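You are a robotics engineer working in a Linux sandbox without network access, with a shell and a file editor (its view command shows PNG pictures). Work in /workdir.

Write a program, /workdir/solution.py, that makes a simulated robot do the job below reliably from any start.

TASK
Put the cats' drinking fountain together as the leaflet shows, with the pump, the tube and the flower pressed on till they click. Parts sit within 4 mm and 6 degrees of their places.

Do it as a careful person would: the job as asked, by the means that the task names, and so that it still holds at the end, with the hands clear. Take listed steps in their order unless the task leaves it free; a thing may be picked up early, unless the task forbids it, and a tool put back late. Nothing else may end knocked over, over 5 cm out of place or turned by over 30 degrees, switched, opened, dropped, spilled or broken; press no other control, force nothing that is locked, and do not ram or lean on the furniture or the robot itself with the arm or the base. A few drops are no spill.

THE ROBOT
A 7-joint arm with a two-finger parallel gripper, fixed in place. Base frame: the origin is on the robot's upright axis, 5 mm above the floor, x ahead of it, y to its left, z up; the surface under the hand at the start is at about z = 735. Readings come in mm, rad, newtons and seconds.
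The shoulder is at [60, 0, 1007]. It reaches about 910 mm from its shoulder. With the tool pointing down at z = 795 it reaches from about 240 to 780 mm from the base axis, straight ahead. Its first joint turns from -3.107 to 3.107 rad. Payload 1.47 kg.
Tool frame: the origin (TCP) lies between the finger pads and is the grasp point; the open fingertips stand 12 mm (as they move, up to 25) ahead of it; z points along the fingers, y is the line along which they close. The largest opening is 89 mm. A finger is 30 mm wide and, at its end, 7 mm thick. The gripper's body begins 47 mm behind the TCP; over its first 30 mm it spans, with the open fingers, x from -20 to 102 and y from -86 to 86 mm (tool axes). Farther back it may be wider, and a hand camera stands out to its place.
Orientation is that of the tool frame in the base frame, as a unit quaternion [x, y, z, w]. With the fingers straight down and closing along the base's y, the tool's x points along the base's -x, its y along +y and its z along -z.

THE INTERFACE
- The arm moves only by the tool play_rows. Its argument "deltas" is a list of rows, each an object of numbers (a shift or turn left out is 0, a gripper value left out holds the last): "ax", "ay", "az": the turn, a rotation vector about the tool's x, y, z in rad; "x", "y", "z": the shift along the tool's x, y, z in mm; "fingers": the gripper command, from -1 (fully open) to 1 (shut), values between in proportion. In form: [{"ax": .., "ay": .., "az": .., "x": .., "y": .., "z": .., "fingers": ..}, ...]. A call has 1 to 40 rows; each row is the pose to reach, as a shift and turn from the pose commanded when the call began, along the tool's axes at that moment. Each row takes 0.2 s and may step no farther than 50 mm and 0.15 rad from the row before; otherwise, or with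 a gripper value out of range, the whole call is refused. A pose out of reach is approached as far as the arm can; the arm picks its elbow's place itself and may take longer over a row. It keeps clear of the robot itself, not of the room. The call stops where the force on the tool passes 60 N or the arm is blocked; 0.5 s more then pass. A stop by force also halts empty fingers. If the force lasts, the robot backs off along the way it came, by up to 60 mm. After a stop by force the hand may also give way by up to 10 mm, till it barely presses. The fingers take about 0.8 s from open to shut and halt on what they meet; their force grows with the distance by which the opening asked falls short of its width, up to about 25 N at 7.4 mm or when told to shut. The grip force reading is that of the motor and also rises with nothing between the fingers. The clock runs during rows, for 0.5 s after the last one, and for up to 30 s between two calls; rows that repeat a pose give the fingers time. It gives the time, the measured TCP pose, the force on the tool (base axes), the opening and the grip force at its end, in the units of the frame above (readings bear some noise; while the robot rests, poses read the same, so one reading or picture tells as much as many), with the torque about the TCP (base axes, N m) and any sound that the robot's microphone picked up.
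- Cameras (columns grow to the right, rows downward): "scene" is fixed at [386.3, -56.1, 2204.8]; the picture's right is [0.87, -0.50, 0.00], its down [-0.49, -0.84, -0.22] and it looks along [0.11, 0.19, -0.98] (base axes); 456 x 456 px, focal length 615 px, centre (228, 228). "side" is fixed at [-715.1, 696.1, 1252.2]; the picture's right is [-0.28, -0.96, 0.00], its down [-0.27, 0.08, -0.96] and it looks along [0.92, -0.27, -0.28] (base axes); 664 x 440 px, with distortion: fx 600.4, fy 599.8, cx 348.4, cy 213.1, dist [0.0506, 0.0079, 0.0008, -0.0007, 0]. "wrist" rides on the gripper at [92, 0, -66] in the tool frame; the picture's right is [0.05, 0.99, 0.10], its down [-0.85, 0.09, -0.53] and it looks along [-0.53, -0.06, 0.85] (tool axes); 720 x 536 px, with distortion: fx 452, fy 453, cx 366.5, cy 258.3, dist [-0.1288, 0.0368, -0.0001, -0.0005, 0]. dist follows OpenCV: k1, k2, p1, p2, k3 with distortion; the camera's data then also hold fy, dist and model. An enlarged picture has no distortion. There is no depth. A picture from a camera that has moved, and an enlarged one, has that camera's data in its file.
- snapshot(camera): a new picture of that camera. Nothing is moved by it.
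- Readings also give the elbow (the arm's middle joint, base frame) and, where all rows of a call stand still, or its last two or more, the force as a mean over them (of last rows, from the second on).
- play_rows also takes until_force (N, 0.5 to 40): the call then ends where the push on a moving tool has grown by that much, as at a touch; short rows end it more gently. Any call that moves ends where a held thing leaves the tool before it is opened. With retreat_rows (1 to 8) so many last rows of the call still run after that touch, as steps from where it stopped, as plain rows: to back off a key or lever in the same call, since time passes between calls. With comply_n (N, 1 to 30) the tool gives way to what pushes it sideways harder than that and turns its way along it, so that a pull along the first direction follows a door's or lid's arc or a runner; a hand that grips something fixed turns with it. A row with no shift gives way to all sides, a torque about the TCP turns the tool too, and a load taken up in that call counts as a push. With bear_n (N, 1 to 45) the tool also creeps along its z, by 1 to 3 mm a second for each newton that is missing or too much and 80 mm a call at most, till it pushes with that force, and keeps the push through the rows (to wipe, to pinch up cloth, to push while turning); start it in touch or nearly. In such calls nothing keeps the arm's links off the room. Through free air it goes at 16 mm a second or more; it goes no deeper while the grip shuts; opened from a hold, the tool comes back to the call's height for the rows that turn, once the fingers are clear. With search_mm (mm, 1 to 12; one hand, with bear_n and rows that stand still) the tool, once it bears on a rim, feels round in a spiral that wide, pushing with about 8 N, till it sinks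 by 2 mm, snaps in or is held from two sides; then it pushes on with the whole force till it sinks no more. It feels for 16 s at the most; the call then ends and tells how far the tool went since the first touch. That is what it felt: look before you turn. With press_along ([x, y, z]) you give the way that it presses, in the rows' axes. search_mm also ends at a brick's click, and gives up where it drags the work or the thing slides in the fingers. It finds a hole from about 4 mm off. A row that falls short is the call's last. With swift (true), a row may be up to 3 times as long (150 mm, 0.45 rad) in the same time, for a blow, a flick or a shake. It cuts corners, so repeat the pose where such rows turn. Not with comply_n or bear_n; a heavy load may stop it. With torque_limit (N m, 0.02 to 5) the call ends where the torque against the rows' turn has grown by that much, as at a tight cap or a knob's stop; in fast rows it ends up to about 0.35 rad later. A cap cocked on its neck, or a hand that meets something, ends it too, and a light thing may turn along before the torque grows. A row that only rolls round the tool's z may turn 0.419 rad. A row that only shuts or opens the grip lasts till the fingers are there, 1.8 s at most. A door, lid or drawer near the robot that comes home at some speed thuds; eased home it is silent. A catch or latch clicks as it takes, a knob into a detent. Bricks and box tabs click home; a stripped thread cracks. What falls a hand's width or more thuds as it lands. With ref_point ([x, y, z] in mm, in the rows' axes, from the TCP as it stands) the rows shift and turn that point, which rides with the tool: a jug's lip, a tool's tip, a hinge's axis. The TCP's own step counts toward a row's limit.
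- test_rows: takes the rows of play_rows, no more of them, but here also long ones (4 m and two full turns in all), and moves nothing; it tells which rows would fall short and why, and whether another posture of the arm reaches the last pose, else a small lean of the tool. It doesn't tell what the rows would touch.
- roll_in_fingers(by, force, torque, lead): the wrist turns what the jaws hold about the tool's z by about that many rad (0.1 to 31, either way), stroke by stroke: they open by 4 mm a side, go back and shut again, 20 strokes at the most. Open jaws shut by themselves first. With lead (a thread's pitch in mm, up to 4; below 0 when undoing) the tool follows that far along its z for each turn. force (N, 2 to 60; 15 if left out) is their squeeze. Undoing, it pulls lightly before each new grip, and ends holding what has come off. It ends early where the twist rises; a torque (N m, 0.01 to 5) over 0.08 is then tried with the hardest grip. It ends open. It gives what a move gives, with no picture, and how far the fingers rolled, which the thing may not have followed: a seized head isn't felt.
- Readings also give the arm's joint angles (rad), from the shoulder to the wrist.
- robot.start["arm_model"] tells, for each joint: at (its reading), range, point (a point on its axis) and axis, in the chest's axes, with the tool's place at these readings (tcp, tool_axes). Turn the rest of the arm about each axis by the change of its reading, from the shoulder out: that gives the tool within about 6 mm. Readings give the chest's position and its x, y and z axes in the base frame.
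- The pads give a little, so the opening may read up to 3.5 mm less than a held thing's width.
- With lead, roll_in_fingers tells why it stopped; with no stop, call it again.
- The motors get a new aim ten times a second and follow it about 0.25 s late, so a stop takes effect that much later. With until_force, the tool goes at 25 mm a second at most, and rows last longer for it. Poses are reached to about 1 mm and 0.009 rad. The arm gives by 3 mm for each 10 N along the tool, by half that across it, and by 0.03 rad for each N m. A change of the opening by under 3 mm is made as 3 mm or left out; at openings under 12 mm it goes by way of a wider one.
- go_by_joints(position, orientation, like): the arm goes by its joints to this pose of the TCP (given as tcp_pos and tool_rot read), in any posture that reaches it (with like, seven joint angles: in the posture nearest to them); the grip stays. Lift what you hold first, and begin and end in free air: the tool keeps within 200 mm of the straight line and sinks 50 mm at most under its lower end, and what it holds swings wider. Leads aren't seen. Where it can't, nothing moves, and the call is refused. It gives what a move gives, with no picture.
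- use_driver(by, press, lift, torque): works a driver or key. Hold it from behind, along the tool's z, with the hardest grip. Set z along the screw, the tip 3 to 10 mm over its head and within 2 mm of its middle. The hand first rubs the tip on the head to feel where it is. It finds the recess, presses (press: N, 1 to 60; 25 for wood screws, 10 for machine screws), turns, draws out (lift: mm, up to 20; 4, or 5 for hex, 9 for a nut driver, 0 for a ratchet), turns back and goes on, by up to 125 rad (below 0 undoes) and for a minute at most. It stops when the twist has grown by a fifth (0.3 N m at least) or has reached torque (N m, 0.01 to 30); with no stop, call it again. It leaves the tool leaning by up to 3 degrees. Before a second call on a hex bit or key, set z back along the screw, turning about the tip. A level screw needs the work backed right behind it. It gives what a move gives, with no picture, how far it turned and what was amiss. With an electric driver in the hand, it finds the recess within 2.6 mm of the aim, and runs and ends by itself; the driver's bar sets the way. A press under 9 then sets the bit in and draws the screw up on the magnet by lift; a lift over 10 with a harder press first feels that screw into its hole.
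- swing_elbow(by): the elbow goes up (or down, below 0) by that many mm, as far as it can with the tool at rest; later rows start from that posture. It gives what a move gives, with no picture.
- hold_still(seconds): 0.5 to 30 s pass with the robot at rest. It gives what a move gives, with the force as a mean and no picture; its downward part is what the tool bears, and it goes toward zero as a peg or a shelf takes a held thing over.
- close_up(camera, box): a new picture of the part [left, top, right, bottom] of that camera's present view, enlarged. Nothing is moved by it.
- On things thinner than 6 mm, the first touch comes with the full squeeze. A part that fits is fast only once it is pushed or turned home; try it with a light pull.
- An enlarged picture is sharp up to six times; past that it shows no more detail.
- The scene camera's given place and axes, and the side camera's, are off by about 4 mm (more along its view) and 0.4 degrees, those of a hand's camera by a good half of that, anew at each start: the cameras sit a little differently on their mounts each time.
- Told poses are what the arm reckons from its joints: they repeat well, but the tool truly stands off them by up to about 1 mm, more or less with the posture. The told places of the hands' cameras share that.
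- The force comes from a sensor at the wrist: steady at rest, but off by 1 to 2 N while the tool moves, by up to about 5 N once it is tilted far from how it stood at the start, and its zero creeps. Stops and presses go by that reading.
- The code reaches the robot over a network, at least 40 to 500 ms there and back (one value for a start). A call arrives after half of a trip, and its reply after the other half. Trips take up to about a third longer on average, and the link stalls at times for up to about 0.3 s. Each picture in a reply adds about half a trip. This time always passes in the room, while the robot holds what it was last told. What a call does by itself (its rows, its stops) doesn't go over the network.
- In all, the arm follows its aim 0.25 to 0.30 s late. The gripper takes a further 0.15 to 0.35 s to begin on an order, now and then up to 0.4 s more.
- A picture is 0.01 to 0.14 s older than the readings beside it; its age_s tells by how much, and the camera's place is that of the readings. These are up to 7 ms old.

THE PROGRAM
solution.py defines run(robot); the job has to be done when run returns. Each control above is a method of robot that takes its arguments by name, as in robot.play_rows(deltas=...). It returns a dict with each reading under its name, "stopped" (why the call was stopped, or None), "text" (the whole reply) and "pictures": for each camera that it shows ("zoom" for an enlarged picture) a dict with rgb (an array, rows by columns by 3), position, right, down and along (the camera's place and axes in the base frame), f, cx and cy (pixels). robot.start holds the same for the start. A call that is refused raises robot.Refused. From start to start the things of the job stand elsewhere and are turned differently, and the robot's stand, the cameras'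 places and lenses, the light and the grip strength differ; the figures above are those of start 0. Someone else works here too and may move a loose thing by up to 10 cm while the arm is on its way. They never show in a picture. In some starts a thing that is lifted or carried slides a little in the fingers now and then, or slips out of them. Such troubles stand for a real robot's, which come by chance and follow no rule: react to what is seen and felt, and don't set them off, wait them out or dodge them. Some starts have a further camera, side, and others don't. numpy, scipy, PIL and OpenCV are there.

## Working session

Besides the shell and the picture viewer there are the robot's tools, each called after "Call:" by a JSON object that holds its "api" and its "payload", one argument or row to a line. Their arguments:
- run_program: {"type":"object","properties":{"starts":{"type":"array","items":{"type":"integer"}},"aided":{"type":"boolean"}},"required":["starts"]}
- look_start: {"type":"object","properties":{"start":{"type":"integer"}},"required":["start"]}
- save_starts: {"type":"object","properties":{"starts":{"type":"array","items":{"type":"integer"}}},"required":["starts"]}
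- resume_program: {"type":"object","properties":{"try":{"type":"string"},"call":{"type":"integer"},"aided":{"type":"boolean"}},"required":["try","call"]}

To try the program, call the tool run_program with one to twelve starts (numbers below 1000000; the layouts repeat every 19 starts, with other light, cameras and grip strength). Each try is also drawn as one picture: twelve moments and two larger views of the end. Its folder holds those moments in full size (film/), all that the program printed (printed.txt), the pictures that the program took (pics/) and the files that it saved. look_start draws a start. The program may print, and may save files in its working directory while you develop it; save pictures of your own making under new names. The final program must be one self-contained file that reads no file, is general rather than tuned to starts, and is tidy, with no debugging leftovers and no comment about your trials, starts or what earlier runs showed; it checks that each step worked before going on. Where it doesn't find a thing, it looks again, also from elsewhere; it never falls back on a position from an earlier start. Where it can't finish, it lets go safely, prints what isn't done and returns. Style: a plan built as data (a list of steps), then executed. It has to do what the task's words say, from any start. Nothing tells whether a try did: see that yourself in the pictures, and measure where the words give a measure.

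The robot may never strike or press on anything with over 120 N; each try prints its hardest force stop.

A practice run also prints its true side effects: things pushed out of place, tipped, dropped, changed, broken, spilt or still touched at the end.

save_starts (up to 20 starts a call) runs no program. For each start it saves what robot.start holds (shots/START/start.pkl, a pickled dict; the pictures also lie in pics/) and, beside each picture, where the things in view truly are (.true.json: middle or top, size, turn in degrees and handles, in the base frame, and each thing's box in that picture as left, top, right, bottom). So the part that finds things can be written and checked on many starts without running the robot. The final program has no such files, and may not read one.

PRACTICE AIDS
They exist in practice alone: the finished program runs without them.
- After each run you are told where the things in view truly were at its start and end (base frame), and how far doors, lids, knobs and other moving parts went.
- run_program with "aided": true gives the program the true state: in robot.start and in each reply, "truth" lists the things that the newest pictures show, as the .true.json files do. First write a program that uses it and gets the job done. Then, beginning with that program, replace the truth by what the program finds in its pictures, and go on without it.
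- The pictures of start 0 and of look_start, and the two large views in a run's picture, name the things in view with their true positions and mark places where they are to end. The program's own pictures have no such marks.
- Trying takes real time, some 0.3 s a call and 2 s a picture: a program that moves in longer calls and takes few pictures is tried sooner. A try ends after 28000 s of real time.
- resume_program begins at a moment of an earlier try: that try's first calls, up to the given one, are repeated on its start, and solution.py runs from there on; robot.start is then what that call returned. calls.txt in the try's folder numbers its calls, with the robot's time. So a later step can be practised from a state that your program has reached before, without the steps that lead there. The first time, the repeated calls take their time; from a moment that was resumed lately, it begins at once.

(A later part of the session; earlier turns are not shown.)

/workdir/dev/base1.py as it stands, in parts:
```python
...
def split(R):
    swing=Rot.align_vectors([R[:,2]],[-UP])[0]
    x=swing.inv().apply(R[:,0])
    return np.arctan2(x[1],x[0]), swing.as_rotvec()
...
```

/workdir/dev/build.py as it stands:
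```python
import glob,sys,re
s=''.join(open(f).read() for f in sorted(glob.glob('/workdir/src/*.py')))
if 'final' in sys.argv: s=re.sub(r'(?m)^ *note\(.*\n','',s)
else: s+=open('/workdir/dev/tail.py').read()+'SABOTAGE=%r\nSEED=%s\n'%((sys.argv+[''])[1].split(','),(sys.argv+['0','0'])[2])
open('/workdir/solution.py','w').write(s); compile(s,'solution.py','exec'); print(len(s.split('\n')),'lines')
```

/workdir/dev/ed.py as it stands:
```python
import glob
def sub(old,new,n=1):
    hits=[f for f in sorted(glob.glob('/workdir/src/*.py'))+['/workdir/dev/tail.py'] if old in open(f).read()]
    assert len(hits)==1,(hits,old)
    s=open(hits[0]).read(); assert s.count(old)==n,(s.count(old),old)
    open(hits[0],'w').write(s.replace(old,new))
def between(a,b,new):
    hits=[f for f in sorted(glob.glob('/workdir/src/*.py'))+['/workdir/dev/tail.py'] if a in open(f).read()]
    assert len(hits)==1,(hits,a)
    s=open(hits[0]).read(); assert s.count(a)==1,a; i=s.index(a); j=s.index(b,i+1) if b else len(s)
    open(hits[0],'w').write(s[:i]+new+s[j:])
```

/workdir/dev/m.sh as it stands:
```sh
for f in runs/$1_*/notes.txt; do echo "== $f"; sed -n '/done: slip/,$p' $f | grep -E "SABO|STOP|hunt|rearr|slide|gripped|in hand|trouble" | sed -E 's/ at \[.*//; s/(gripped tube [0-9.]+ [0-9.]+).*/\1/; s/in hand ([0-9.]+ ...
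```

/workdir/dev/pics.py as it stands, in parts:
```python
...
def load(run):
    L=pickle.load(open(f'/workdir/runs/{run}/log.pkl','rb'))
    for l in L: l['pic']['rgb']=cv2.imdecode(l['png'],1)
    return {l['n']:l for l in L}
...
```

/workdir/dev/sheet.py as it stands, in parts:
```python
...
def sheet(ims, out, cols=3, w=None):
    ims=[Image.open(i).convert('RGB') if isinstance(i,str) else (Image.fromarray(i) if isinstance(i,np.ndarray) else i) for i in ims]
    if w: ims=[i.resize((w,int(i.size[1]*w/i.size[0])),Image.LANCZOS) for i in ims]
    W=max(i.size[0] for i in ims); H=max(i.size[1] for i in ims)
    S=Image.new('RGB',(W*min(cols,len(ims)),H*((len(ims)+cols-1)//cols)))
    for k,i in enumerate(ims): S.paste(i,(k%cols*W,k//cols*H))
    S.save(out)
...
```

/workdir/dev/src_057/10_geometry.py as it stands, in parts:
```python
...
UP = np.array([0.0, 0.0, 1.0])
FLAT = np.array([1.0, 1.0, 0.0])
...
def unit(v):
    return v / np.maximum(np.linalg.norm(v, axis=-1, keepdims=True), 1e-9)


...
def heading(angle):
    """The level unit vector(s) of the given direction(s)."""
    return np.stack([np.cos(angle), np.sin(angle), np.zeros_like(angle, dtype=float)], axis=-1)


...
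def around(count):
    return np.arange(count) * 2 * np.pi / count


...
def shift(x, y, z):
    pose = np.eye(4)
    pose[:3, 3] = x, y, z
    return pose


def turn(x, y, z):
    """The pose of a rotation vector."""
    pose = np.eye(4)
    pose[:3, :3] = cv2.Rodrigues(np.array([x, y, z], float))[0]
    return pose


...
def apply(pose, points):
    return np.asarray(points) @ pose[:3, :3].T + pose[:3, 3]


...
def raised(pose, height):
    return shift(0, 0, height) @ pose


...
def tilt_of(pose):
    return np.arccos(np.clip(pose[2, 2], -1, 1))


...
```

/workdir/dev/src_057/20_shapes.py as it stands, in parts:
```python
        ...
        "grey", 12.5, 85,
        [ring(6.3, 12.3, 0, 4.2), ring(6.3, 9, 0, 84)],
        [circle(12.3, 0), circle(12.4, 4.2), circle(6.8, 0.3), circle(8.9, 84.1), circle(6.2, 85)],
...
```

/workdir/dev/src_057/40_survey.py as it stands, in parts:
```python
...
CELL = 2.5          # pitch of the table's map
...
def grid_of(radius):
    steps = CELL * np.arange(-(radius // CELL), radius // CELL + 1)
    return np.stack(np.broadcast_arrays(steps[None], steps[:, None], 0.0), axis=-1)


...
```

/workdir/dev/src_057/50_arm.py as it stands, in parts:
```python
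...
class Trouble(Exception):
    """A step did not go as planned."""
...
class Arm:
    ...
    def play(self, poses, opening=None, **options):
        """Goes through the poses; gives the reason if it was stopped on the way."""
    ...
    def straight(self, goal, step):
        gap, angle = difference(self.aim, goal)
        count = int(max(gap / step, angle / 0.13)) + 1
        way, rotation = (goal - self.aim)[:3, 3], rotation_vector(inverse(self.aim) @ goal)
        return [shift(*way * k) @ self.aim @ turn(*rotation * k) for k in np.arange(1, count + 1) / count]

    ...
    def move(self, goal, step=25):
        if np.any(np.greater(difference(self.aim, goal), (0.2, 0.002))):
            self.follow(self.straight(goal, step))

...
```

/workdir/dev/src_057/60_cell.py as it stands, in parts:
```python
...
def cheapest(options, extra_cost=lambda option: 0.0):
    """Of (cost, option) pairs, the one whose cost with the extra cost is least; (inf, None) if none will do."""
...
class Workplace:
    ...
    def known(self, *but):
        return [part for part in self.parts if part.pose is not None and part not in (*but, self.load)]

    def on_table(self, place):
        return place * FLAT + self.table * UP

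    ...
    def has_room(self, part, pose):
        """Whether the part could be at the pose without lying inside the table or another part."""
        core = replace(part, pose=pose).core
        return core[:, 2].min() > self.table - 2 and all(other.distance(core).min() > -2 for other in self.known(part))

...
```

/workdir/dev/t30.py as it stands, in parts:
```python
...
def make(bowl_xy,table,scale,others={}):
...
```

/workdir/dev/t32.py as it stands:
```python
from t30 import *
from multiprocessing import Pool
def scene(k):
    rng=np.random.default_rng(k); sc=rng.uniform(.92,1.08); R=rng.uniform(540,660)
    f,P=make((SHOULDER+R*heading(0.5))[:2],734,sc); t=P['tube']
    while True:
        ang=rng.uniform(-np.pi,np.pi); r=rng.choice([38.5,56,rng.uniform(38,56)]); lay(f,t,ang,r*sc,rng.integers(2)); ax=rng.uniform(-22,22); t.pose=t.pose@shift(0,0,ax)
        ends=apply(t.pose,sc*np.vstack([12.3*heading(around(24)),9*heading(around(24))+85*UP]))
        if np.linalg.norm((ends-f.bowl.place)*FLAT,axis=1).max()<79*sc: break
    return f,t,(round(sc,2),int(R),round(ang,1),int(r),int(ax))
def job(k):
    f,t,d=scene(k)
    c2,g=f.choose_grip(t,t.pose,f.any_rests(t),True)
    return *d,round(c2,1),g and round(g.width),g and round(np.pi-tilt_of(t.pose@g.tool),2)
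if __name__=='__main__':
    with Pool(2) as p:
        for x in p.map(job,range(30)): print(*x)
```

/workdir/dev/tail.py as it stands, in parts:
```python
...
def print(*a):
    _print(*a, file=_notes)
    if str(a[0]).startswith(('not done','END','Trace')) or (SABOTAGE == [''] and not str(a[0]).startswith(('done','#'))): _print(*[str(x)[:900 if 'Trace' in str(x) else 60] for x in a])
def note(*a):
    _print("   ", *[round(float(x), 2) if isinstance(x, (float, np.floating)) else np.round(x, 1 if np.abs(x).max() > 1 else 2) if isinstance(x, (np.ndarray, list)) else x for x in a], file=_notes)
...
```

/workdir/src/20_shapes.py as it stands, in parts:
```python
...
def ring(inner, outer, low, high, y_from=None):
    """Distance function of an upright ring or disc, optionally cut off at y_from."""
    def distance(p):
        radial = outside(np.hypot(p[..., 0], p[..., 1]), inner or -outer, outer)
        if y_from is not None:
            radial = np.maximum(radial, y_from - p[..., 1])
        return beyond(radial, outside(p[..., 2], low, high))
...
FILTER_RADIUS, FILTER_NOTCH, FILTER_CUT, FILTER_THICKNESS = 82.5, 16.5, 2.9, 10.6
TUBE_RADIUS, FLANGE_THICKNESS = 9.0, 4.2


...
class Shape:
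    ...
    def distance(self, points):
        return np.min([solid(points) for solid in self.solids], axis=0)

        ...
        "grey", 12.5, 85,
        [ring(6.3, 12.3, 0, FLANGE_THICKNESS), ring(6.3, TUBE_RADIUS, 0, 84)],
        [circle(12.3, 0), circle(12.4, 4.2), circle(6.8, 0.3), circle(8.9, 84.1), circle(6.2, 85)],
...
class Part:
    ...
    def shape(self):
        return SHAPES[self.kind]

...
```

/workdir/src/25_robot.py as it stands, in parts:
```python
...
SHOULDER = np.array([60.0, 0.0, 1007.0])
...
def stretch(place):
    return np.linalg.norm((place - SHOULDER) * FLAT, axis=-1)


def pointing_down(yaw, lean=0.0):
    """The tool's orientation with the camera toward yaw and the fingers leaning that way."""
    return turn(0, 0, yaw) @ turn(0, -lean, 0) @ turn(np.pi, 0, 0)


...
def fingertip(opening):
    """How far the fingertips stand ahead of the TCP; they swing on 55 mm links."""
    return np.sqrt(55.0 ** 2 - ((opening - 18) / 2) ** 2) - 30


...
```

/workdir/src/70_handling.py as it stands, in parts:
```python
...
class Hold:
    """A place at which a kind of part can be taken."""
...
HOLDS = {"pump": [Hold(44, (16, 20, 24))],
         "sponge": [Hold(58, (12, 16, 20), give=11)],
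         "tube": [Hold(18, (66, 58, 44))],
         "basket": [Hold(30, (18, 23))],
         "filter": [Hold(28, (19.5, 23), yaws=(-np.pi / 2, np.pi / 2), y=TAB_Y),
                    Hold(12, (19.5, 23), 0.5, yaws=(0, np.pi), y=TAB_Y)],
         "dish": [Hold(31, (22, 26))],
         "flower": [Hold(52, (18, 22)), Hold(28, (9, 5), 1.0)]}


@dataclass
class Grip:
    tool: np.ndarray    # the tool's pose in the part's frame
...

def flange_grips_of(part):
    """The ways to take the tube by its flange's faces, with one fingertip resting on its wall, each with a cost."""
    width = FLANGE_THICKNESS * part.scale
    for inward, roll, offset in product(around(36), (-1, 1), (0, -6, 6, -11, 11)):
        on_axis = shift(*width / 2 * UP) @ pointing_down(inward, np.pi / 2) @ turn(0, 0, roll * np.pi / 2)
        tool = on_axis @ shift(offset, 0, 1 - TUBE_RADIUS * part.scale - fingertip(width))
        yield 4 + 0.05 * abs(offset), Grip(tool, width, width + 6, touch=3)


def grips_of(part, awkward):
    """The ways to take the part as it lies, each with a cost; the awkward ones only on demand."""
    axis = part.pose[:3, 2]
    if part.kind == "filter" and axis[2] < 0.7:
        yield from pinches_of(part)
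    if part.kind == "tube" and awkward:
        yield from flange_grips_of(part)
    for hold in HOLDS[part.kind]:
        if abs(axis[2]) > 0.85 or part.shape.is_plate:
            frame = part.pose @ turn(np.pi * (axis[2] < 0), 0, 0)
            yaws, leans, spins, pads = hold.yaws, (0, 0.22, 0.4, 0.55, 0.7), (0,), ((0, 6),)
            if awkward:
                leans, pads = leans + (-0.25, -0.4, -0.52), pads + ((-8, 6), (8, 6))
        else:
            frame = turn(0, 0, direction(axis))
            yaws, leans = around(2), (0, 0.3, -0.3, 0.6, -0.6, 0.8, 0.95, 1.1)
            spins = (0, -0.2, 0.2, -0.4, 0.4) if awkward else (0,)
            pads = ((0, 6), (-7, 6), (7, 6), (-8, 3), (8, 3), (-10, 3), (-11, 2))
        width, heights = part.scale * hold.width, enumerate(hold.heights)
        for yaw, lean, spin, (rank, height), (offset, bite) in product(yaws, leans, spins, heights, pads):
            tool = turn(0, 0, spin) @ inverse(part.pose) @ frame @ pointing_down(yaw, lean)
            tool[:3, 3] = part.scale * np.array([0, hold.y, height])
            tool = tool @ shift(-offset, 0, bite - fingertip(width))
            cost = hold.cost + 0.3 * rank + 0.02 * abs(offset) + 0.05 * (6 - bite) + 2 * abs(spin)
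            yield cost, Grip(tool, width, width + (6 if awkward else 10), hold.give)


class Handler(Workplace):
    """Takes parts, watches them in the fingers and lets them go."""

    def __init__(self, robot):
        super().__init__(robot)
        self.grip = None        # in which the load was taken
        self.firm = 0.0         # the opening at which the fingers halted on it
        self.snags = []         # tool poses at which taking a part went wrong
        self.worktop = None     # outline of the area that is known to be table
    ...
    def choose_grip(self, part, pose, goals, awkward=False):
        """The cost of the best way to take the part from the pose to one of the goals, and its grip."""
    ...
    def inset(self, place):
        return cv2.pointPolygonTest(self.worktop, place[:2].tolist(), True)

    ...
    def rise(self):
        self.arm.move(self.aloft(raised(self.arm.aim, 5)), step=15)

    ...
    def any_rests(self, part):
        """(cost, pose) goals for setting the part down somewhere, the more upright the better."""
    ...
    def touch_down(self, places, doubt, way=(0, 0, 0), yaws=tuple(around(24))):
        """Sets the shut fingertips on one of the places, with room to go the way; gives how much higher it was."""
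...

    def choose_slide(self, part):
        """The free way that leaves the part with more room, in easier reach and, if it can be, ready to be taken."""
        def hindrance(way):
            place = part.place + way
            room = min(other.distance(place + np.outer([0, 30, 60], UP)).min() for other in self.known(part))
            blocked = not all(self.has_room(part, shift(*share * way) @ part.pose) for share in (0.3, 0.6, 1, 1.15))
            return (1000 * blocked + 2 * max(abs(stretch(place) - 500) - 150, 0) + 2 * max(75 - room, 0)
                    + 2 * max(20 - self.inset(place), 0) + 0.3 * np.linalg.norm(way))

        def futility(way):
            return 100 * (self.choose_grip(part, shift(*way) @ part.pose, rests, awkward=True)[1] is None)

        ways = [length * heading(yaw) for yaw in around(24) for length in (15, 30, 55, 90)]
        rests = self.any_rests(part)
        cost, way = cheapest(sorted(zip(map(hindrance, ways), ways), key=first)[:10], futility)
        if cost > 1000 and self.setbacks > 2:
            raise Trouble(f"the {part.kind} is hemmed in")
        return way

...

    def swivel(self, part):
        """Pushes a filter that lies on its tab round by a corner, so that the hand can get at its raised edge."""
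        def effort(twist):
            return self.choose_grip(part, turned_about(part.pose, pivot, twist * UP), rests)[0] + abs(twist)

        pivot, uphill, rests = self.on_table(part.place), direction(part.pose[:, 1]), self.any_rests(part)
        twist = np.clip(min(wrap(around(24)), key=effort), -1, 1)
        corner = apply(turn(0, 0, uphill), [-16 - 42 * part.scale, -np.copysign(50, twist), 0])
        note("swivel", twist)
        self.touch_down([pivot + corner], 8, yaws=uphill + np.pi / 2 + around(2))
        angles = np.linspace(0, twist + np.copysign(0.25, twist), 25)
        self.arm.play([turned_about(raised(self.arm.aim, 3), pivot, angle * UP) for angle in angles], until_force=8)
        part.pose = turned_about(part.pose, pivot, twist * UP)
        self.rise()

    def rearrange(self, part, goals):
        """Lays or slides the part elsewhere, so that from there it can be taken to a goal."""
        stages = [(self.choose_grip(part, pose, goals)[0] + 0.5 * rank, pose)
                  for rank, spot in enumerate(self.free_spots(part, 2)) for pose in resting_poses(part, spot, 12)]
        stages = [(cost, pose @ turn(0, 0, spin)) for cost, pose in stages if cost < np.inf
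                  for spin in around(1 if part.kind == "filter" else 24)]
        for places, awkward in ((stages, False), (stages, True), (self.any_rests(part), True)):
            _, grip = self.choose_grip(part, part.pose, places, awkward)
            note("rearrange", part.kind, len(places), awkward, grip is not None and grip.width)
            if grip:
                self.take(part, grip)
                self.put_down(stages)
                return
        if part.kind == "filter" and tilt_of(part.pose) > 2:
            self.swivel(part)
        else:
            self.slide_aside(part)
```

```bash
cd /workdir && for s in 107 109; do echo == $s; sed -n '/done: lay the first/,$p' runs/061_start$s/notes.txt | grep -vE "pic (wrist|scene)|spot (dish|flower)|confirm|fountain" | sed -E 's/ at \[.*//; s/(gripped \w+ [0-9.]+ [0-9.]+).*/\1/; s/in hand ([0-9.]+) [0-9.]+/ih \1/' | cut -c1-80 | tr -s ' ' | tr '\n' '|' | cut -c1-1900; echo; done; grep -B8 -A3 "STOP" runs/061_start113/notes.txt | cut -c1-170 | grep -v "pic wrist" | head -30
```

```text
== 107
done: lay the first filter in the basket| locate filter 0.95 [ 669.7 -164.8 731. ] 0.0| grip filter 0.98 [-0. 47.5 41.9] lean 0.0 0.0| gripped filter 28.0 28.21| ih 0.82 [ 0.34 -0.06 0.5 ] [0. 0.02 0. ]| ih 0.85 [-0.12 -0.05 -0.28] [ 0. -0.02 0. ]| guide basket 0.87 [0.42 0.06 0. ] [0. 0. 0.]| ih 0.81 [0.09 0.75 0.44] [0. 0. 0.01]|SABOTAGE filter [ -6. -76. 0.]|trouble: sabotage| locate filter 0.39 [663.9 89.7 739.9] 2.77| hunt filter 0.93 [705.6 -39.8 744.5] 179.78| rearrange filter 24 False False| rearrange filter 24 True False| rearrange filter 3264 True False| swivel 0.0|trouble: the place to touch is out of reach| locate filter 0.49 [727.3 -74.4 739.9] 2.77| hunt filter 0.9 [705.7 -39.5 745.2] 179.18| rearrange filter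 24 False False| rearrange filter 24 True False| rearrange filter 3264 True False| swivel 0.0|trouble: the place to touch is out of reach| locate filter 0.55 [726.2 -74.4 739.9] 2.77| hunt filter 0.92 [705.7 -39.8 744.9] 178.82| rearrange filter 24 False False| rearrange filter 24 True False| rearrange filter 3264 True False| swivel 0.0|trouble: the place to touch is out of reach| locate filter 0.49 [724.6 -75.9 739.9] 2.77| hunt filter 0.93 [705.7 -39.5 744.9] 179.3| rearrange filter 24 False False| rearrange filter 24 True False| rearrange filter 3264 True False| swivel 0.0|trouble: the place to touch is out of reach| locate filter 0.47 [725.9 -69.4 739.9] 2.77| hunt filter 0.91 [705.6 -39.5 745. ] 179.18| rearrange filter 24 False False| rearrange filter 24 True False| rearrange filter 3264 True False| swivel 0.0|trouble: the place to touch is out of reach| locate filter 0.42 [726.1 -74.8 739.9] 2.77| hunt filter 0.86 [705.7 -39.9 745.2] 178.26| rearrange filter 24 False False| rearrange filter 24 True False| rearrange filter 3264 True False| swivel 0.0|trouble: the place to touch is out of reach| locate filter 0.47 [727.4 -72.1 739.9] 2.77| hunt 

== 109
done: lay the first filter in the basket| locate filter 0.96 [527.8 138.7 745.3] 0.0| grip filter 1.01 [-0. 47.6 42. ] lean 0.0 0.0|trouble: the filter no longer lies where it did| spot filter 0.91 [493.6 222.7 758.5]| locate filter 0.98 [471.8 186.1 745.3] 0.0| grip filter 1.0 [-0. 47.6 42. ] lean 0.0 0.0| gripped filter 28.3 28.32| ih 0.81 [1. 0.2 3.9] [0. 0.06 0. ]| ih 0.9 [-0.11 -0.38 -0.4 ] [ 0. -0. 0.]| guide basket 0.82 [-0.3 -1.8 0. ] [ 0. 0. -0.]| ih 0.82 [ 0.03 0.3 -0.02] [-0. 0. -0.]|SABOTAGE filter [ 15. -82. 0.]|trouble: sabotage| locate filter 0.17 [471. 459.5 754.2] 2.77| hunt filter 0.51 [508.9 492. 800.4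] 170.57| spot filter 0.77 [664.1 395.6 758.5]| locate filter 0.94 [701.7 395.5 754.2] 2.77| rearrange filter 24 False False| rearrange filter 24 True False| rearrange filter 3264 True False| swivel 1.0| locate filter 0.95 [701. 399.3 754.2] 2.77| rearrange filter 24 False False| rearrange filter 24 True False| rearrange filter 3264 True False| swivel 1.0| locate filter 0.94 [700.6 401.4 754.2] 2.77| rearrange filter 24 False False| rearrange filter 24 True False| rearrange filter 3264 True False| swivel 1.0| locate filter 0.84 [700.5 402.5 754.2] 2.77| rearrange filter 24 False False| rearrange filter 24 True False| rearrange filter 3264 True False| swivel 1.0| locate filter 0.96 [700.8 401.6 754.2] 2.77| rearrange filter 24 False False| rearrange filter 24 True False| rearrange filter 3264 True False| swivel 1.0|trouble: the filter does not lie so that it can be put in| locate filter 0.97 [700.8 401.9 754.2] 2.77| rearrange filter 24 False False| rearrange filter 24 True False| rearrange filter 3264 True False| swivel 1.0| locate filter 0.94 [700.8 401.9 754.2] 2.77| rearrange filter 24 False False| rearrange filter 24 True False| rearrange filter 3264 True False| swivel 1.0| locate filter 0.95 [700.6 402. 754.2] 2.77| rearrange filter 24 False False

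    hunt pump 0.75 [667.4  -1.6 768.5] 91.75 at [692.9  37.8 741.5]
    inspect pump 0.43 [-3.9 -4.   4.1] 0.05
    rearrange pump 216 False False
    rearrange pump 216 True False
    rearrange pump 3264 True False
    slide pump [15.  0.  0.]
#367 t1159.6 STOP stopped in row 3: the force on the tool passed its limit at 60 N (the readings are from after the stop); the commanded pose is now the measured one [670
    locate pump 0.63 [654.3  17.  761.8] 1.57
```

```bash
cd /workdir && sed -n 358,369p runs/061_start113/calls.txt | tr '\n' ';'; grep "STOP" runs/061_start113/notes.txt | cut -c165-; grep -E "hunt|slide|swivel|trouble|done|SABO|gripped" runs/061_start113/notes.txt | sed -E 's/ at \[.*//; s/(gripped \w+ [0-9.]+ [0-9.]+).*/\1/; s/\.[0-9]+( |\]|$)/\1/g; s/hunt pump 0/h/; s/slide pump/s/' | cut -c1-50 | tr -s ' ' | tr '\n' '|' | cut -c1-2200; echo; echo; grep -E "hunt|slide|swivel|trouble|done|SABO|gripped" runs/061_start116/notes.txt | sed -E 's/ at \[.*//; s/(gripped \w+ [0-9.]+ [0-9.]+).*/\1/; s/\.[0-9]+( |\]|$)/\1/g; s/hunt pump 0/h/; s/slide pump/s/' | cut -c1-50 | tr -s ' ' | tr '\n' '|' | cut -c1-1500
cat > dev/t35.py <<'E'
import sys,pickle,re,cv2,numpy as np
sys.path.insert(0,'/workdir/dev'); from sheet import sheet
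ims=[]
for a in sys.argv[1:]:
    run,pat=a.split(':'); d='/workdir/runs/'+run.replace('/','_start'); txt=open(d+'/notes.txt').read()
    n=int(re.findall(r'#(\d+) t[\d.]+ pic wrist',txt[:txt.index(pat)])[-1])
    l=[l for l in pickle.load(open(d+'/log.pkl','rb')) if l['n']==n][0]; ims.append(cv2.imdecode(l['png'],1))
sheet(ims,'/tmp/s.png',2,480)
E
python3 dev/t35.py 061/107:swivel 061/109:swivel 061/113:STOP "061/116:slide"
```

```text
358 1119.4 s play_rows;359 1119.5 s snapshot;360 1125.5 s play_rows;361 1125.6 s snapshot;362 1151.5 s play_rows;363 1154.0 s play_rows;364 1156.3 s play_rows;365 1157.6 s play_rows;366 1158.5 s play_rows;367 1159.6 s play_rows;368 1160.9 s play_rows;369 1162.4 s play_rows;e [670.7, -1.3, 813.8] 0.0
done: find the parts and measure the bowl| gripped pump 40 40|SABOTAGE pump [-48. -43. 0.]|trouble: sabotage| h [671 -1 764] 145| h [ 399. -111 823] 105| h [671 -3 765] 140| h [353 302 770] 110| h [662 -3 763] 149| h [428 -61 790] 98| h [ 894 -520 834. ] 127| h [675. 4 779] 29| h [802 238 781] 163|trouble: the pump was not found| h [389 -82 772] 109| h [671 -2 768] 91| s [15. 0. 0.]| h [670 -2. 768] 91| s [15. 0. 0.]| h [669 -1 768] 91| s [15. 0. 0.]| h [669 -1 769. ] 91| s [15. 0. 0.]| h [668 -1 769] 91| s [15. 0. 0.]|trouble: the pump does not lie so that it can be p| h [667 -1 768] 92| s [15. 0. 0.]| h [666 0 771] 111| h [321 -91. 791. ] 85| h [666 -1 765] 146| h [359 302 772] 92| h [667 -1 768] 91| s [15. 0. 0.]| h [666 -1 768] 91| s [15. 0. 0.]| h [658 -5 778] 163| h [ 324 -117 785] 77| h [665 -1 768] 91| s [15. 0. 0.]| h [663 -8 786. ] 73| h [ 338 -112 836] 74| h [659 0 778] 29| h [389 262 765] 156| h [664 -1 765] 145| h [449 -93 761] 112| h [ 852 -589 810] 107| h [797 231 804] 161| h [803 239 775] 164|trouble: the pump was not found|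 h [328. -85 774] 86| h [665 -1. 768] 92| s [15. 0. 0.]| h [649 2 770] 141| h [360 -70. 763] 83| h [665 -0 768] 92| s [15. 0. 0.]| h [651 1 768] 144| h [369 -78 787] 83| h [666 -0 769] 91| s [15. 0. 0.]| h [654. -4 773] 137| h [361 27 818] 93| h [664 -0 768] 92| s [15. 0. 0.]| h [651 2. 770] 142| h [369 30 850] 90| h [667 -0 768] 81| h [348 287 777] 61| h [651. 0 772] 142| h [ 428 -180 819] 65| h [ 889 -568 796] 93| h [662 1 788] 155| h [801. 235 789] 160|trouble: the pump was not found| h [377. -64 778] 82| h [666 -0 768] 92| s [15. 0. 0.]| h [668 0 769] 91| s [15. 0. 0.]| h [672 0 768] 91| s [15. 0. 0.]| h [688 -1. 769] 87| h [304 38 798] 79| h [682 3 771. ] 27| h [347 302 772] 101| h [688 -1. 768] 91| gripped pump 40 40| gripped pump 40 40|done: set the pump in the bowl|done: press the pump till it clicks| gripped sponge 43 53|SABOTAGE sponge [-37. -0. 0.]|trouble: sabotage| hunt sponge 0 [654. 41 773] 35| gripped sponge 43 53|done: slip the sponge over the pump| gripped tube 16 16| gripped tube 16 16|SABOTAGE floor|trouble: sabotage| hunt tube 0 [720 61 759] 91| gripped tube 4 3| gripped tube 16 16|done: set the tube on th


done: find the parts and measure the bowl| gripped pump 42 43|SABOTAGE pump [-1. -5. 0.]|trouble: sabotage| h [270 652 768] 135| s [-47 -27 0. ]| h [274 632. 771] 90| s [-15. -26. 0.]| h [273 629 771] 89| s [ -7 -13. 0. ]| h [273 629 771] 90| s [-10 -10 0. ]| h [272 628 771] 90| s [-10 -10 0. ]|trouble: the pump does not lie so that it can be p| h [271 625 771] 89| s [ -7 -13. 0. ]| h [271 625 772. ] 90| s [-10 -10 0. ]| h [270 623 771] 88| s [ -7 -13. 0. ]| h [268 620 771] 89| s [ -7 -13. 0. ]| h [267 617 771] 89| s [ -7 -13. 0. ]|trouble: the pump does not lie so that it can be p| h [267 621 776] 72| h [267 618 771] 88| s [ -7 -13. 0. ]| h [262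 606. 772] 107| h [266 615 771] 88| s [ -7 -13. 0. ]| h [260 608 776] 22| h [264 611 771] 90| gripped pump 42 43| gripped pump 42 43|done: set the pump in the bowl|done: press the pump till it clicks| gripped sponge 49 56|SABOTAGE sponge [-0. -0. 0.]|trouble: sabotage|done: slip the sponge over the pump| gripped tube 17 17|SABOTAGE floor|trouble: sabotage| hunt tube 0 [191 586 761] 92|trouble: the hand met something on its way to the | hunt tube 0 [193. 588 760] 92| gripped tube 4 4| gripped tube 17 17|done: set the tube on the pump|done: press the tube till it clicks| gripped basket 29 29|done: lower the basket over the tube| gripped filter 27 27|SABOTAGE filter [-53. -65. 0.]|trouble: sabotage| hunt filter 0 [200 572 817] 153| gripped filter 10 10| hunt filter 0 [387 498 755] 158| swivel 0| swivel 0| swivel 1| swivel 0|trouble: the 
```

View /tmp/s.png

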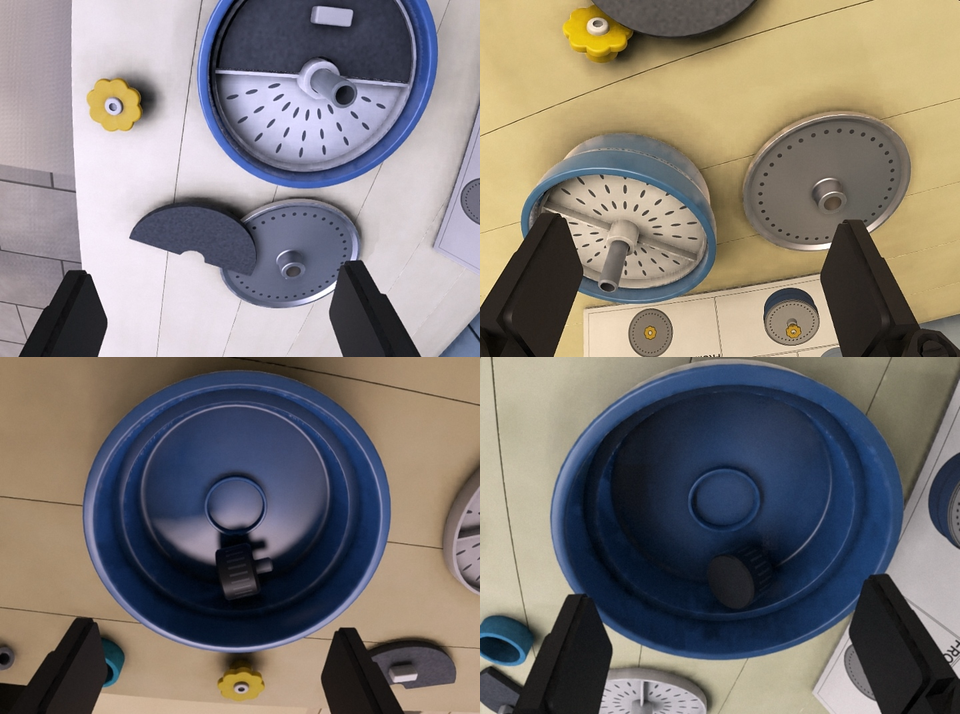

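```bash
cd /workdir && for s in 109 116; do echo == $s; grep -E "^ +#[0-9]+ t[0-9.]+ pic wrist|swivel|locate filter|trouble|gripped filter" runs/061_start$s/notes.txt | grep -B2 -A2 swivel | sed -E 's/ t[0-9.]+ pic wrist//; s/locate filter/L/' | cut -c1-50 | tr -s ' ' | tr '\n' '|' | cut -c1-520; echo; done; n=$(sed -n '/done: lay the first/,$p' runs/061_start109/notes.txt | grep -B6 -m1 swivel | grep -o "#[0-9]*" | tail -1 | tr -d '#'); sed -n "$n,$((n+18))p" runs/061_start109/calls.txt | tr '\n' ';' | sed 's/ s play_rows//g'; grep -c swivel runs/0[3-6]*/notes.txt | grep -v ":0"; python3 - <<'E'
import sys,pickle,re,cv2
sys.path.insert(0,'/workdir/dev'); from sheet import sheet
from PIL import Image
d='/workdir/runs/061_start109'; txt=open(d+'/notes.txt').read(); i=txt.index('swivel',txt.index('done: lay the first'))
n=int(re.findall(r'#(\d+) t[\d.]+ pic wrist',txt[:i])[-1]); l=[l for l in pickle.load(open(d+'/log.pkl','rb')) if l['n']==n][0]
sheet([cv2.imdecode(l['png'],1),Image.open(d+'/film.png').convert('RGB').crop((120,600,520,900))],'/tmp/s.png',2,480)
E
```

```text
== 109
 #423| #426| swivel -1.0| #435| L 0.95 [194.9 480.3 754.2] 2.77|--| #547| L 0.94 [701.7 395.5 754.2] 2.77| swivel 1.0| #558| L 0.95 [701. 399.3 754.2] 2.77| swivel 1.0| #567| L 0.94 [700.6 401.4 754.2] 2.77| swivel 1.0| #579| L 0.84 [700.5 402.5 754.2] 2.77| swivel 1.0| #590| L 0.96 [700.8 401.6 754.2] 2.77| swivel 1.0|trouble: the filter does not lie so that it can be| #603| #606| L 0.97 [700.8 401.9 754.2] 2.77| swivel 1.0| #616| L 0.94 [700.8 401.9 754.2] 2.77| swivel 1.0| #627| L 0.95 [700.6 402. 754.2] 2.77| s

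== 116
 #759| #761| swivel 0.79| #769| L 0.92 [423.7 498.8 750.8] 2.77| swivel 0.26| #778| L 0.94 [418.5 511.3 750.8] 2.77| swivel 1.0| #786| L 0.83 [381.5 531.1 750.8] 2.77| swivel 0.79|trouble: the filter does not lie so that it can be| #795|

547 1102.2 s snapshot;548 1110.3;549 1116.3;550 1118.5;551 1119.7;552 1121.7;553 1123.1 s hold_still;554 1125.8;555 1127.2 s hold_still;556 1128.1;557 1129.8;558 1129.8 s snapshot;559 1138.9;560 1144.9;561 1147.0;562 1148.2;563 1150.0;564 1151.4 s hold_still;565 1154.2;runs/043_start54/notes.txt:3
runs/061_start107/notes.txt:7
runs/061_start109/notes.txt:22
runs/061_start116/notes.txt:4
```

View /tmp/s.png

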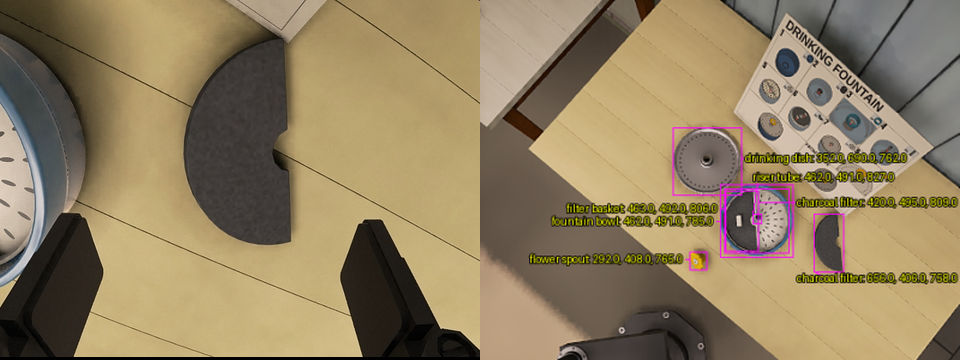

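```bash
cd /workdir && grep -h " slide " runs/04[0-9]*/notes.txt runs/05*/notes.txt | awk '{print $2}' | sort | uniq -c; cd dev && python3 - <<'E'
from ed import *
between('def flange_grips_of(part):','def grips_of','''def face_grips_of(part):
    """The ways to take a round part between two faces, which needs less room at its sides, each with a cost."""
    thickness, radius, touch = FACES[part.kind]
    width = thickness * part.scale
    for inward, roll, offset in product(around(36), (-1, 1), (0, -6, 6, -11, 11)):
        on_axis = shift(*width / 2 * UP) @ pointing_down(inward, np.pi / 2) @ turn(0, 0, roll * np.pi / 2)
        tool = on_axis @ shift(offset, 0, -radius * part.scale - fingertip(width))
        yield 4 + 0.05 * abs(offset), Grip(tool, width, width + 7, HOLDS[part.kind][0].give / 2, touch)


''')
sub('''    if part.kind == "tube" and awkward:
        yield from flange_grips_of(part)
''','''    if part.kind in FACES and awkward:
        yield from face_grips_of(part)
''')
sub('''         "flower": [Hold(52, (18, 22)), Hold(28, (9, 5), 1.0)]}
''','''         "flower": [Hold(52, (18, 22)), Hold(28, (9, 5), 1.0)]}
# Thickness between the faces, the fingertips' distance from the axis, and how far they come down in touch.
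# The tube's faces are those of its flange, which is so low that one fingertip rests on the tube's wall.
FACES = {"pump": (30, 10, 0), "sponge": (23.3, 19, 0), "tube": (4.2, 8, 3)}
''')
sub('''TUBE_RADIUS, FLANGE_THICKNESS = 9.0, 4.2
''','')
sub('[ring(6.3, 12.3, 0, FLANGE_THICKNESS), ring(6.3, TUBE_RADIUS, 0, 84)]','[ring(6.3, 12.3, 0, 4.2), ring(6.3, 9, 0, 84)]')
between('    def choose_slide(self, part):','    def swivel(self, part):','''    def hindrance(self, part, way):
        """The cost of sliding the part the way, and of how cramped or far out it lies then."""
        place = part.place + way
        room = min(other.distance(place + np.outer([0, 30, 60], UP)).min() for other in self.known(part))
        blocked = not all(self.has_room(part, shift(*share * way) @ part.pose) for share in (0.3, 0.6, 1, 1.15))
        return (BLOCKED * blocked + 2 * max(abs(stretch(place) - 500) - 150, 0) + 2 * max(75 - room, 0)
                + 2 * max(20 - self.inset(place), 0) + 0.3 * np.linalg.norm(way))

    def slide_aside(self, part):
        """Slides the part under the fingertips to a better place, if possible one where it can be taken."""
        def futility(way):
            return 100 * (self.choose_grip(part, shift(*way) @ part.pose, rests, awkward=True)[1] is None)

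        rests = self.any_rests(part)
        cost, way = cheapest(sorted(((self.hindrance(part, way), way) for way in SLIDES), key=first)[:10], futility)
        if cost > BLOCKED and self.setbacks > 3:
            raise Trouble(f"the {part.kind} is hemmed in")
        cells = grid_of(4 * CELL).reshape(-1, 1, 3) * part.extent / (5 * CELL) + part.place * FLAT
        columns = cells + np.outer(np.arange(part.top, self.table, -1.0), UP)
        tops = [column[solid.argmax()] for column, solid in zip(columns, part.distance(columns) < 0) if solid.any()]
        if lies_on_its_tab(part):
            best = apply(part.pose, 0.6 * part.middle)
        else:
            best = part.place + 0.5 * part.extent * part.shape.is_plate * unit(way)
        note("slide", part.kind, way)
        self.touch_down(sorted(tops, key=lambda top: np.linalg.norm((top - best) * FLAT))[:8], 10, way)
        self.arm.move(raised(self.arm.aim, -2.5))
        start = self.arm.pose
        self.arm.play(self.arm.straight(shift(*way) @ self.arm.aim, step=4), until_force=14)
        part.pose = shift(*(self.arm.pose - start)[:3, 3] * FLAT) @ part.pose
        self.rise()

''')
sub('''        if part.kind == "filter" and tilt_of(part.pose) > 2:
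            self.swivel(part)
''','''        in_the_open = self.hindrance(part, np.zeros(3)) < 20 + min(self.hindrance(part, way) for way in SLIDES)
        if lies_on_its_tab(part) and in_the_open != (self.setbacks % 3 == 2):
            self.swivel(part)
''')
sub('''class Handler(Workplace):''','''def lies_on_its_tab(part):
    return part.kind == "filter" and tilt_of(part.pose) > 2


SLIDES = [length * heading(yaw) for yaw in around(24) for length in (15, 30, 55, 90)]
BLOCKED = 1000.0    # the cost of a slide that runs into another part


class Handler(Workplace):''')
E
cat > t36.py <<'E'
import sys,pickle,re
from t30 import *
def state(run,pat,kind,after=''):
    d='/workdir/runs/'+run.replace('/','_start'); txt=open(d+'/notes.txt').read(); i=txt.index(pat,txt.index(after))
    n=int(re.findall(r'#(\d+) t[\d.]+ pic wrist',txt[i:])[0]); l=[l for l in pickle.load(open(d+'/log.pkl','rb')) if l['n']==n][0]
    f,P=make(l['parts'][0]['pose'][:2,3],l['table'],1)
    f.parts=[Part(p['kind'],p['pose'],p['scale'],p['seated']) for p in l['parts']]; f.bowl=f.parts[0]
    return f
if __name__=='__main__':
    rng=np.random.default_rng(0)
    for kind,h in (('pump',22),('sponge',29)):
        res=[]
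        for k in range(14):
            sc=rng.uniform(.92,1.08); f,P=make((SHOULDER+rng.uniform(540,660)*heading(0.5))[:2],734,sc); t=P[kind]; t.seated=False
            if kind=='pump': P['sponge'].pose=None
            while True:
                pose=turn(0,0,rng.uniform(0,7))@turn(np.pi/2,0,0)@shift(*-t.middle); t.pose=shift(*f.on_table(f.bowl.place)+sc*((8+h)*UP+rng.uniform(35,62)*heading(rng.uniform(0,7))))@pose
                if min(o.distance(t.core).min() for o in f.known(t))>0.4: break
            c,g=f.choose_grip(t,t.pose,f.any_rests(t),True); res.append(g and int(round(g.width/sc)))
        print(kind,res)
E
python3 t36.py && python3 t32.py | awk '{printf "%s ", $7}'
```

```text
      3 dish
pump [44, 44, 44, 44, None, 44, 44, 44, 44, 44, 44, 44, 44, 44]
sponge [58, 58, 58, 58, 58, 58, 58, 58, 58, 23, 23, 23, 58, 23]
4 4 4 4 4 4 None 4 4 4 None 4 4 4 4 4 None 4 4 4 4 4 4 4 4 None 4 4 4 4 
```

```bash
cd /workdir/dev && cat > t37.py <<'E'
from t36 import *
for run,pat,kind,place,after in (('061/113','slide pump','pump',[671,-1.5],''),('061/116','slide pump [ -7','pump',[273,629],'')):
    f=state(run,pat,kind,after); t=[p for p in f.parts if p.kind==kind and not p.seated][0]
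    t.pose=shift(*(np.r_[place,0]-t.place)*FLAT)@t.pose
    c,g=f.choose_grip(t,t.pose,f.any_rests(t),True); print(run,t.place,t.pose[:3,2],unit((t.place-f.bowl.place)*FLAT),c,g and g.width/t.scale)
for run in ('061/107','061/109'):
    f=state(run,'swivel','filter','done: lay the first'); t=[p for p in f.parts if p.kind=='filter' and not p.seated][0]
    h=sorted(((f.hindrance(t,w),w) for w in SLIDES),key=first)[0]
    print(run,t.place,f.hindrance(t,np.zeros(3)),h)
E
python3 t37.py
```

```text
Traceback (most recent call last):
  File "/workdir/dev/t37.py", line 4, in <module>
    t.pose=shift(*(np.r_[place,0]-t.place)*FLAT)@t.pose
                                  ^^^^^^^
  File "sol", line 275, in place
  File "sol", line 74, in apply
TypeError: 'NoneType' object is not subscriptable
```

```bash
cd /workdir/dev && cat > t37.py <<'E'
from t36 import *
for sc in (0.93,1.0,1.07):
  res=[]
  for ang in (0,1.6,3.1,4.7):
    for skew in (0,0.3,-0.3,3.14):
        f,P=make((693,38),741,sc); t=P['pump']; t.seated=False; P['sponge'].pose=None
        t.pose=shift(*f.on_table(f.bowl.place)+sc*(30*UP+50*heading(ang)))@turn(0,0,ang+np.pi/2+skew)@turn(0,np.pi/2,0)@shift(*-t.middle)
        c,g=f.choose_grip(t,t.pose,f.any_rests(t),True); res.append(g and int(round(g.width/sc)))
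  print(sc,res)
for run,mid,yaw,tilt in (('061/107',[705,-39.5,744.5],-151,3.13),('061/109',[656,406,758],-94,2.77)):
    f=state(run,'swivel','filter','done: lay the first'); t=[p for p in f.parts if p.kind=='filter' and not p.seated][0]
    t.pose=shift(*mid)@turn(0,0,np.radians(yaw))@turn(tilt,0,0)@shift(*-t.middle)
    h=sorted(((f.hindrance(t,w),w) for w in SLIDES),key=first)[0]
    print(run,t.pose[:3,3],f.hindrance(t,np.zeros(3)),h)
E
python3 t37.py
```

```text
0.93 [30, 30, 30, 30, 30, 30, 30, 30, 30, 30, 30, 30, 30, 30, 30, 30]
1.0 [30, 30, 30, 30, 30, 30, 30, 30, 30, 30, 30, 30, 30, 30, 30, 30]
1.07 [30, 30, 30, 30, 30, 30, 30, 30, 30, 30, 30, 30, 30, 30, 30, 30]
061/107 [725.59 -76.64 757.11] 90.08445838319835 (np.float64(16.499999999999996), array([-27.5 , -47.63,   0.  ]))
061/109 [700.24 402.91 754.83] 142.29261940841957 (np.float64(27.0), array([-77.94, -45.  ,   0.  ]))
```

```bash
cd /workdir && python3 dev/build.py floor,pump,sponge,filter,flower 1
```

```text
1876 lines
```

Call:
{"api": "run_program", "payload": {
  "starts": [107,109,113,116,108,111],
  "aided": true
}}

```text
start 107: the program ran to its end; ended at 1324 s after 625 calls; force stops 0; side effects: none; picture: runs/062_start107/film.png
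truly, at the start (base frame, mm): fountain bowl middle [607.0, 156.0, 769.0], turned -53.0 degrees; sponge sleeve middle [448.0, 142.0, 742.0], turned 59.0 degrees; filter basket middle [345.0, 494.0, 744.0], turned 28.0 degrees; charcoal filter middle [297.0, 292.0, 743.0], turned 119.0 degrees; charcoal filter middle [705.0, -142.0, 743.0], turned -58.0 degrees; drinking dish middle [818.0, 19.0, 746.0], turned 16.0 degrees; fountain pump middle [384.0, 183.0, 752.0], turned -119.0 degrees; riser tube middle [427.0, 266.0, 741.0], turned 109.0 degrees; flower spout middle [542.0, -3.0, 744.0], turned -61.0 degrees
truly, at the end (base frame, mm): fountain bowl middle [603.0, 160.0, 769.0], turned -54.0 degrees; sponge sleeve middle [603.0, 160.0, 756.0], turned 56.0 degrees; filter basket middle [603.0, 160.0, 791.0], turned 50.0 degrees; charcoal filter middle [569.0, 187.0, 794.0], turned 51.0 degrees; charcoal filter middle [635.0, 132.0, 794.0], turned -130.0 degrees; drinking dish middle [604.0, 160.0, 819.0], turned 22.0 degrees; fountain pump middle [603.0, 160.0, 760.0], turned 131.0 degrees; riser tube middle [603.0, 160.0, 811.0], turned 20.0 degrees; flower spout middle [603.0, 160.0, 856.0], turned -23.0 degrees
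END seated 9 heard thud snap snap thud snap peak 22 N cpu 243

start 109: the program ran to its end; ended at 2007 s after 957 calls; force stops 0; side effects: none; picture: runs/062_start109/film.png
truly, at the start (base frame, mm): fountain bowl middle [462.0, 491.0, 785.0], turned 43.0 degrees; sponge sleeve middle [355.0, 339.0, 758.0], turned -116.0 degrees; filter basket middle [672.0, 285.0, 760.0], turned -64.0 degrees; charcoal filter middle [80.0, 666.0, 759.0], turned 138.0 degrees; charcoal filter middle [545.0, 179.0, 759.0], turned -23.0 degrees; drinking dish middle [352.0, 690.0, 762.0], turned 106.0 degrees; fountain pump middle [198.0, 469.0, 768.0], turned -126.0 degrees; riser tube middle [246.0, 390.0, 756.0], turned 104.0 degrees; flower spout middle [300.0, 435.0, 759.0], turned 64.0 degrees
truly, at the end (base frame, mm): fountain bowl middle [453.0, 494.0, 785.0], turned 41.0 degrees; sponge sleeve middle [452.0, 494.0, 772.0], turned -110.0 degrees; filter basket middle [452.0, 494.0, 806.0], turned -92.0 degrees; charcoal filter middle [409.0, 497.0, 809.0], turned 87.0 degrees; charcoal filter middle [495.0, 494.0, 809.0], turned -92.0 degrees; drinking dish middle [453.0, 493.0, 835.0], turned 102.0 degrees; fountain pump middle [453.0, 494.0, 776.0], turned -121.0 degrees; riser tube middle [453.0, 494.0, 827.0], turned 99.0 degrees; flower spout middle [453.0, 494.0, 872.0], turned 146.0 degrees
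END seated 9 heard snap snap snap peak 40 N cpu 411

start 113: the program ran to its end; ended at 1211 s after 611 calls; force stops 0; side effects: none; picture: runs/062_start113/film.png
truly, at the start (base frame, mm): fountain bowl middle [693.0, 38.0, 778.0], turned -178.0 degrees; sponge sleeve middle [470.0, 11.0, 753.0], turned 15.0 degrees; filter basket middle [878.0, -153.0, 755.0], turned -31.0 degrees; charcoal filter middle [344.0, 289.0, 754.0], turned -14.0 degrees; charcoal filter middle [695.0, -232.0, 754.0], turned -37.0 degrees; drinking dish middle [528.0, 349.0, 757.0], turned 13.0 degrees; fountain pump middle [501.0, 157.0, 763.0], turned 49.0 degrees; riser tube middle [365.0, 98.0, 752.0], turned 157.0 degrees; flower spout middle [565.0, -109.0, 755.0], turned -95.0 degrees
truly, at the end (base frame, mm): fountain bowl middle [696.0, 40.0, 778.0], turned -177.0 degrees; sponge sleeve middle [696.0, 40.0, 766.0], turned -14.0 degrees; filter basket middle [696.0, 40.0, 798.0], turned 39.0 degrees; charcoal filter middle [719.0, 9.0, 801.0], turned -141.0 degrees; charcoal filter middle [671.0, 70.0, 801.0], turned 38.0 degrees; drinking dish middle [696.0, 40.0, 824.0], turned 6.0 degrees; fountain pump middle [696.0, 40.0, 770.0], turned 55.0 degrees; riser tube middle [696.0, 40.0, 817.0], turned 85.0 degrees; flower spout middle [696.0, 40.0, 858.0], turned -111.0 degrees
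END seated 9 heard snap snap thud snap peak 25 N cpu 206

start 116: the program ran to its end; ended at 1606 s after 768 calls; force stops 0; side effects: none; picture: runs/062_start116/film.png
truly, at the start (base frame, mm): fountain bowl middle [222.0, 624.0, 781.0], turned -5.0 degrees; sponge sleeve middle [426.0, 436.0, 754.0], turned -91.0 degrees; filter basket middle [542.0, 590.0, 756.0], turned 3.0 degrees; charcoal filter middle [-83.0, 463.0, 755.0], turned -30.0 degrees; charcoal filter middle [588.0, 415.0, 755.0], turned -145.0 degrees; drinking dish middle [-118.0, 709.0, 758.0], turned -8.0 degrees; fountain pump middle [87.0, 408.0, 764.0], turned 116.0 degrees; riser tube middle [273.0, 397.0, 753.0], turned 25.0 degrees; flower spout middle [43.0, 598.0, 756.0], turned -22.0 degrees
truly, at the end (base frame, mm): fountain bowl middle [222.0, 625.0, 781.0], turned -5.0 degrees; sponge sleeve middle [222.0, 626.0, 768.0], turned 55.0 degrees; filter basket middle [221.0, 626.0, 801.0], turned 111.0 degrees; charcoal filter middle [260.0, 642.0, 804.0], turned -69.0 degrees; charcoal filter middle [182.0, 611.0, 804.0], turned 111.0 degrees; drinking dish middle [222.0, 625.0, 828.0], turned -18.0 degrees; fountain pump middle [222.0, 625.0, 772.0], turned 125.0 degrees; riser tube middle [222.0, 625.0, 821.0], turned 139.0 degrees; flower spout middle [222.0, 625.0, 864.0], turned -9.0 degrees
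END seated 9 heard snap snap snap peak 25 N cpu 276

start 108: the program ran to its end; ended at 1452 s after 689 calls; force stops 0; side effects: none; picture: runs/062_start108/film.png
truly, at the start (base frame, mm): fountain bowl middle [577.0, 232.0, 773.0], turned -20.0 degrees; sponge sleeve middle [441.0, 165.0, 746.0], turned -68.0 degrees; filter basket middle [439.0, 621.0, 748.0], turned 1.0 degrees; charcoal filter middle [310.0, 365.0, 747.0], turned -49.0 degrees; charcoal filter middle [755.0, -64.0, 747.0], turned -57.0 degrees; drinking dish middle [870.0, 44.0, 750.0], turned 39.0 degrees; fountain pump middle [618.0, 38.0, 756.0], turned -52.0 degrees; riser tube middle [753.0, 203.0, 745.0], turned 69.0 degrees; flower spout middle [497.0, 462.0, 747.0], turned 104.0 degrees
truly, at the end (base frame, mm): fountain bowl middle [578.0, 232.0, 773.0], turned -20.0 degrees; sponge sleeve middle [577.0, 232.0, 760.0], turned -42.0 degrees; filter basket middle [579.0, 232.0, 794.0], turned 60.0 degrees; charcoal filter middle [616.0, 211.0, 797.0], turned -120.0 degrees; charcoal filter middle [542.0, 254.0, 797.0], turned 60.0 degrees; drinking dish middle [578.0, 232.0, 822.0], turned -6.0 degrees; fountain pump middle [578.0, 232.0, 764.0], turned 117.0 degrees; riser tube middle [578.0, 232.0, 815.0], turned 119.0 degrees; flower spout middle [578.0, 232.0, 859.0], turned 60.0 degrees
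END seated 9 heard snap snap snap peak 35 N cpu 265

start 111: the program ran to its end; ended at 1198 s after 633 calls; force stops 0; side effects: none; picture: runs/062_start111/film.png
truly, at the start (base frame, mm): fountain bowl middle [413.0, 504.0, 772.0], turned -57.0 degrees; sponge sleeve middle [358.0, 288.0, 746.0], turned 38.0 degrees; filter basket middle [631.0, 325.0, 748.0], turned 58.0 degrees; charcoal filter middle [90.0, 627.0, 747.0], turned -15.0 degrees; charcoal filter middle [531.0, 174.0, 747.0], turned -92.0 degrees; drinking dish middle [159.0, 809.0, 750.0], turned 42.0 degrees; fountain pump middle [294.0, 606.0, 755.0], turned -38.0 degrees; riser tube middle [325.0, 645.0, 775.0], turned 25.0 degrees; flower spout middle [260.0, 386.0, 747.0], turned -35.0 degrees
truly, at the end (base frame, mm): fountain bowl middle [413.0, 504.0, 772.0], turned -57.0 degrees; sponge sleeve middle [413.0, 504.0, 759.0], turned 169.0 degrees; filter basket middle [413.0, 505.0, 792.0], turned 90.0 degrees; charcoal filter middle [372.0, 506.0, 795.0], turned 90.0 degrees; charcoal filter middle [455.0, 504.0, 795.0], turned -90.0 degrees; drinking dish middle [414.0, 504.0, 819.0], turned 42.0 degrees; fountain pump middle [413.0, 504.0, 763.0], turned 19.0 degrees; riser tube middle [413.0, 504.0, 812.0], turned -4.0 degrees; flower spout middle [414.0, 504.0, 854.0], turned -44.0 degrees
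END seated 9 heard snap snap snap peak 25 N cpu 206
```

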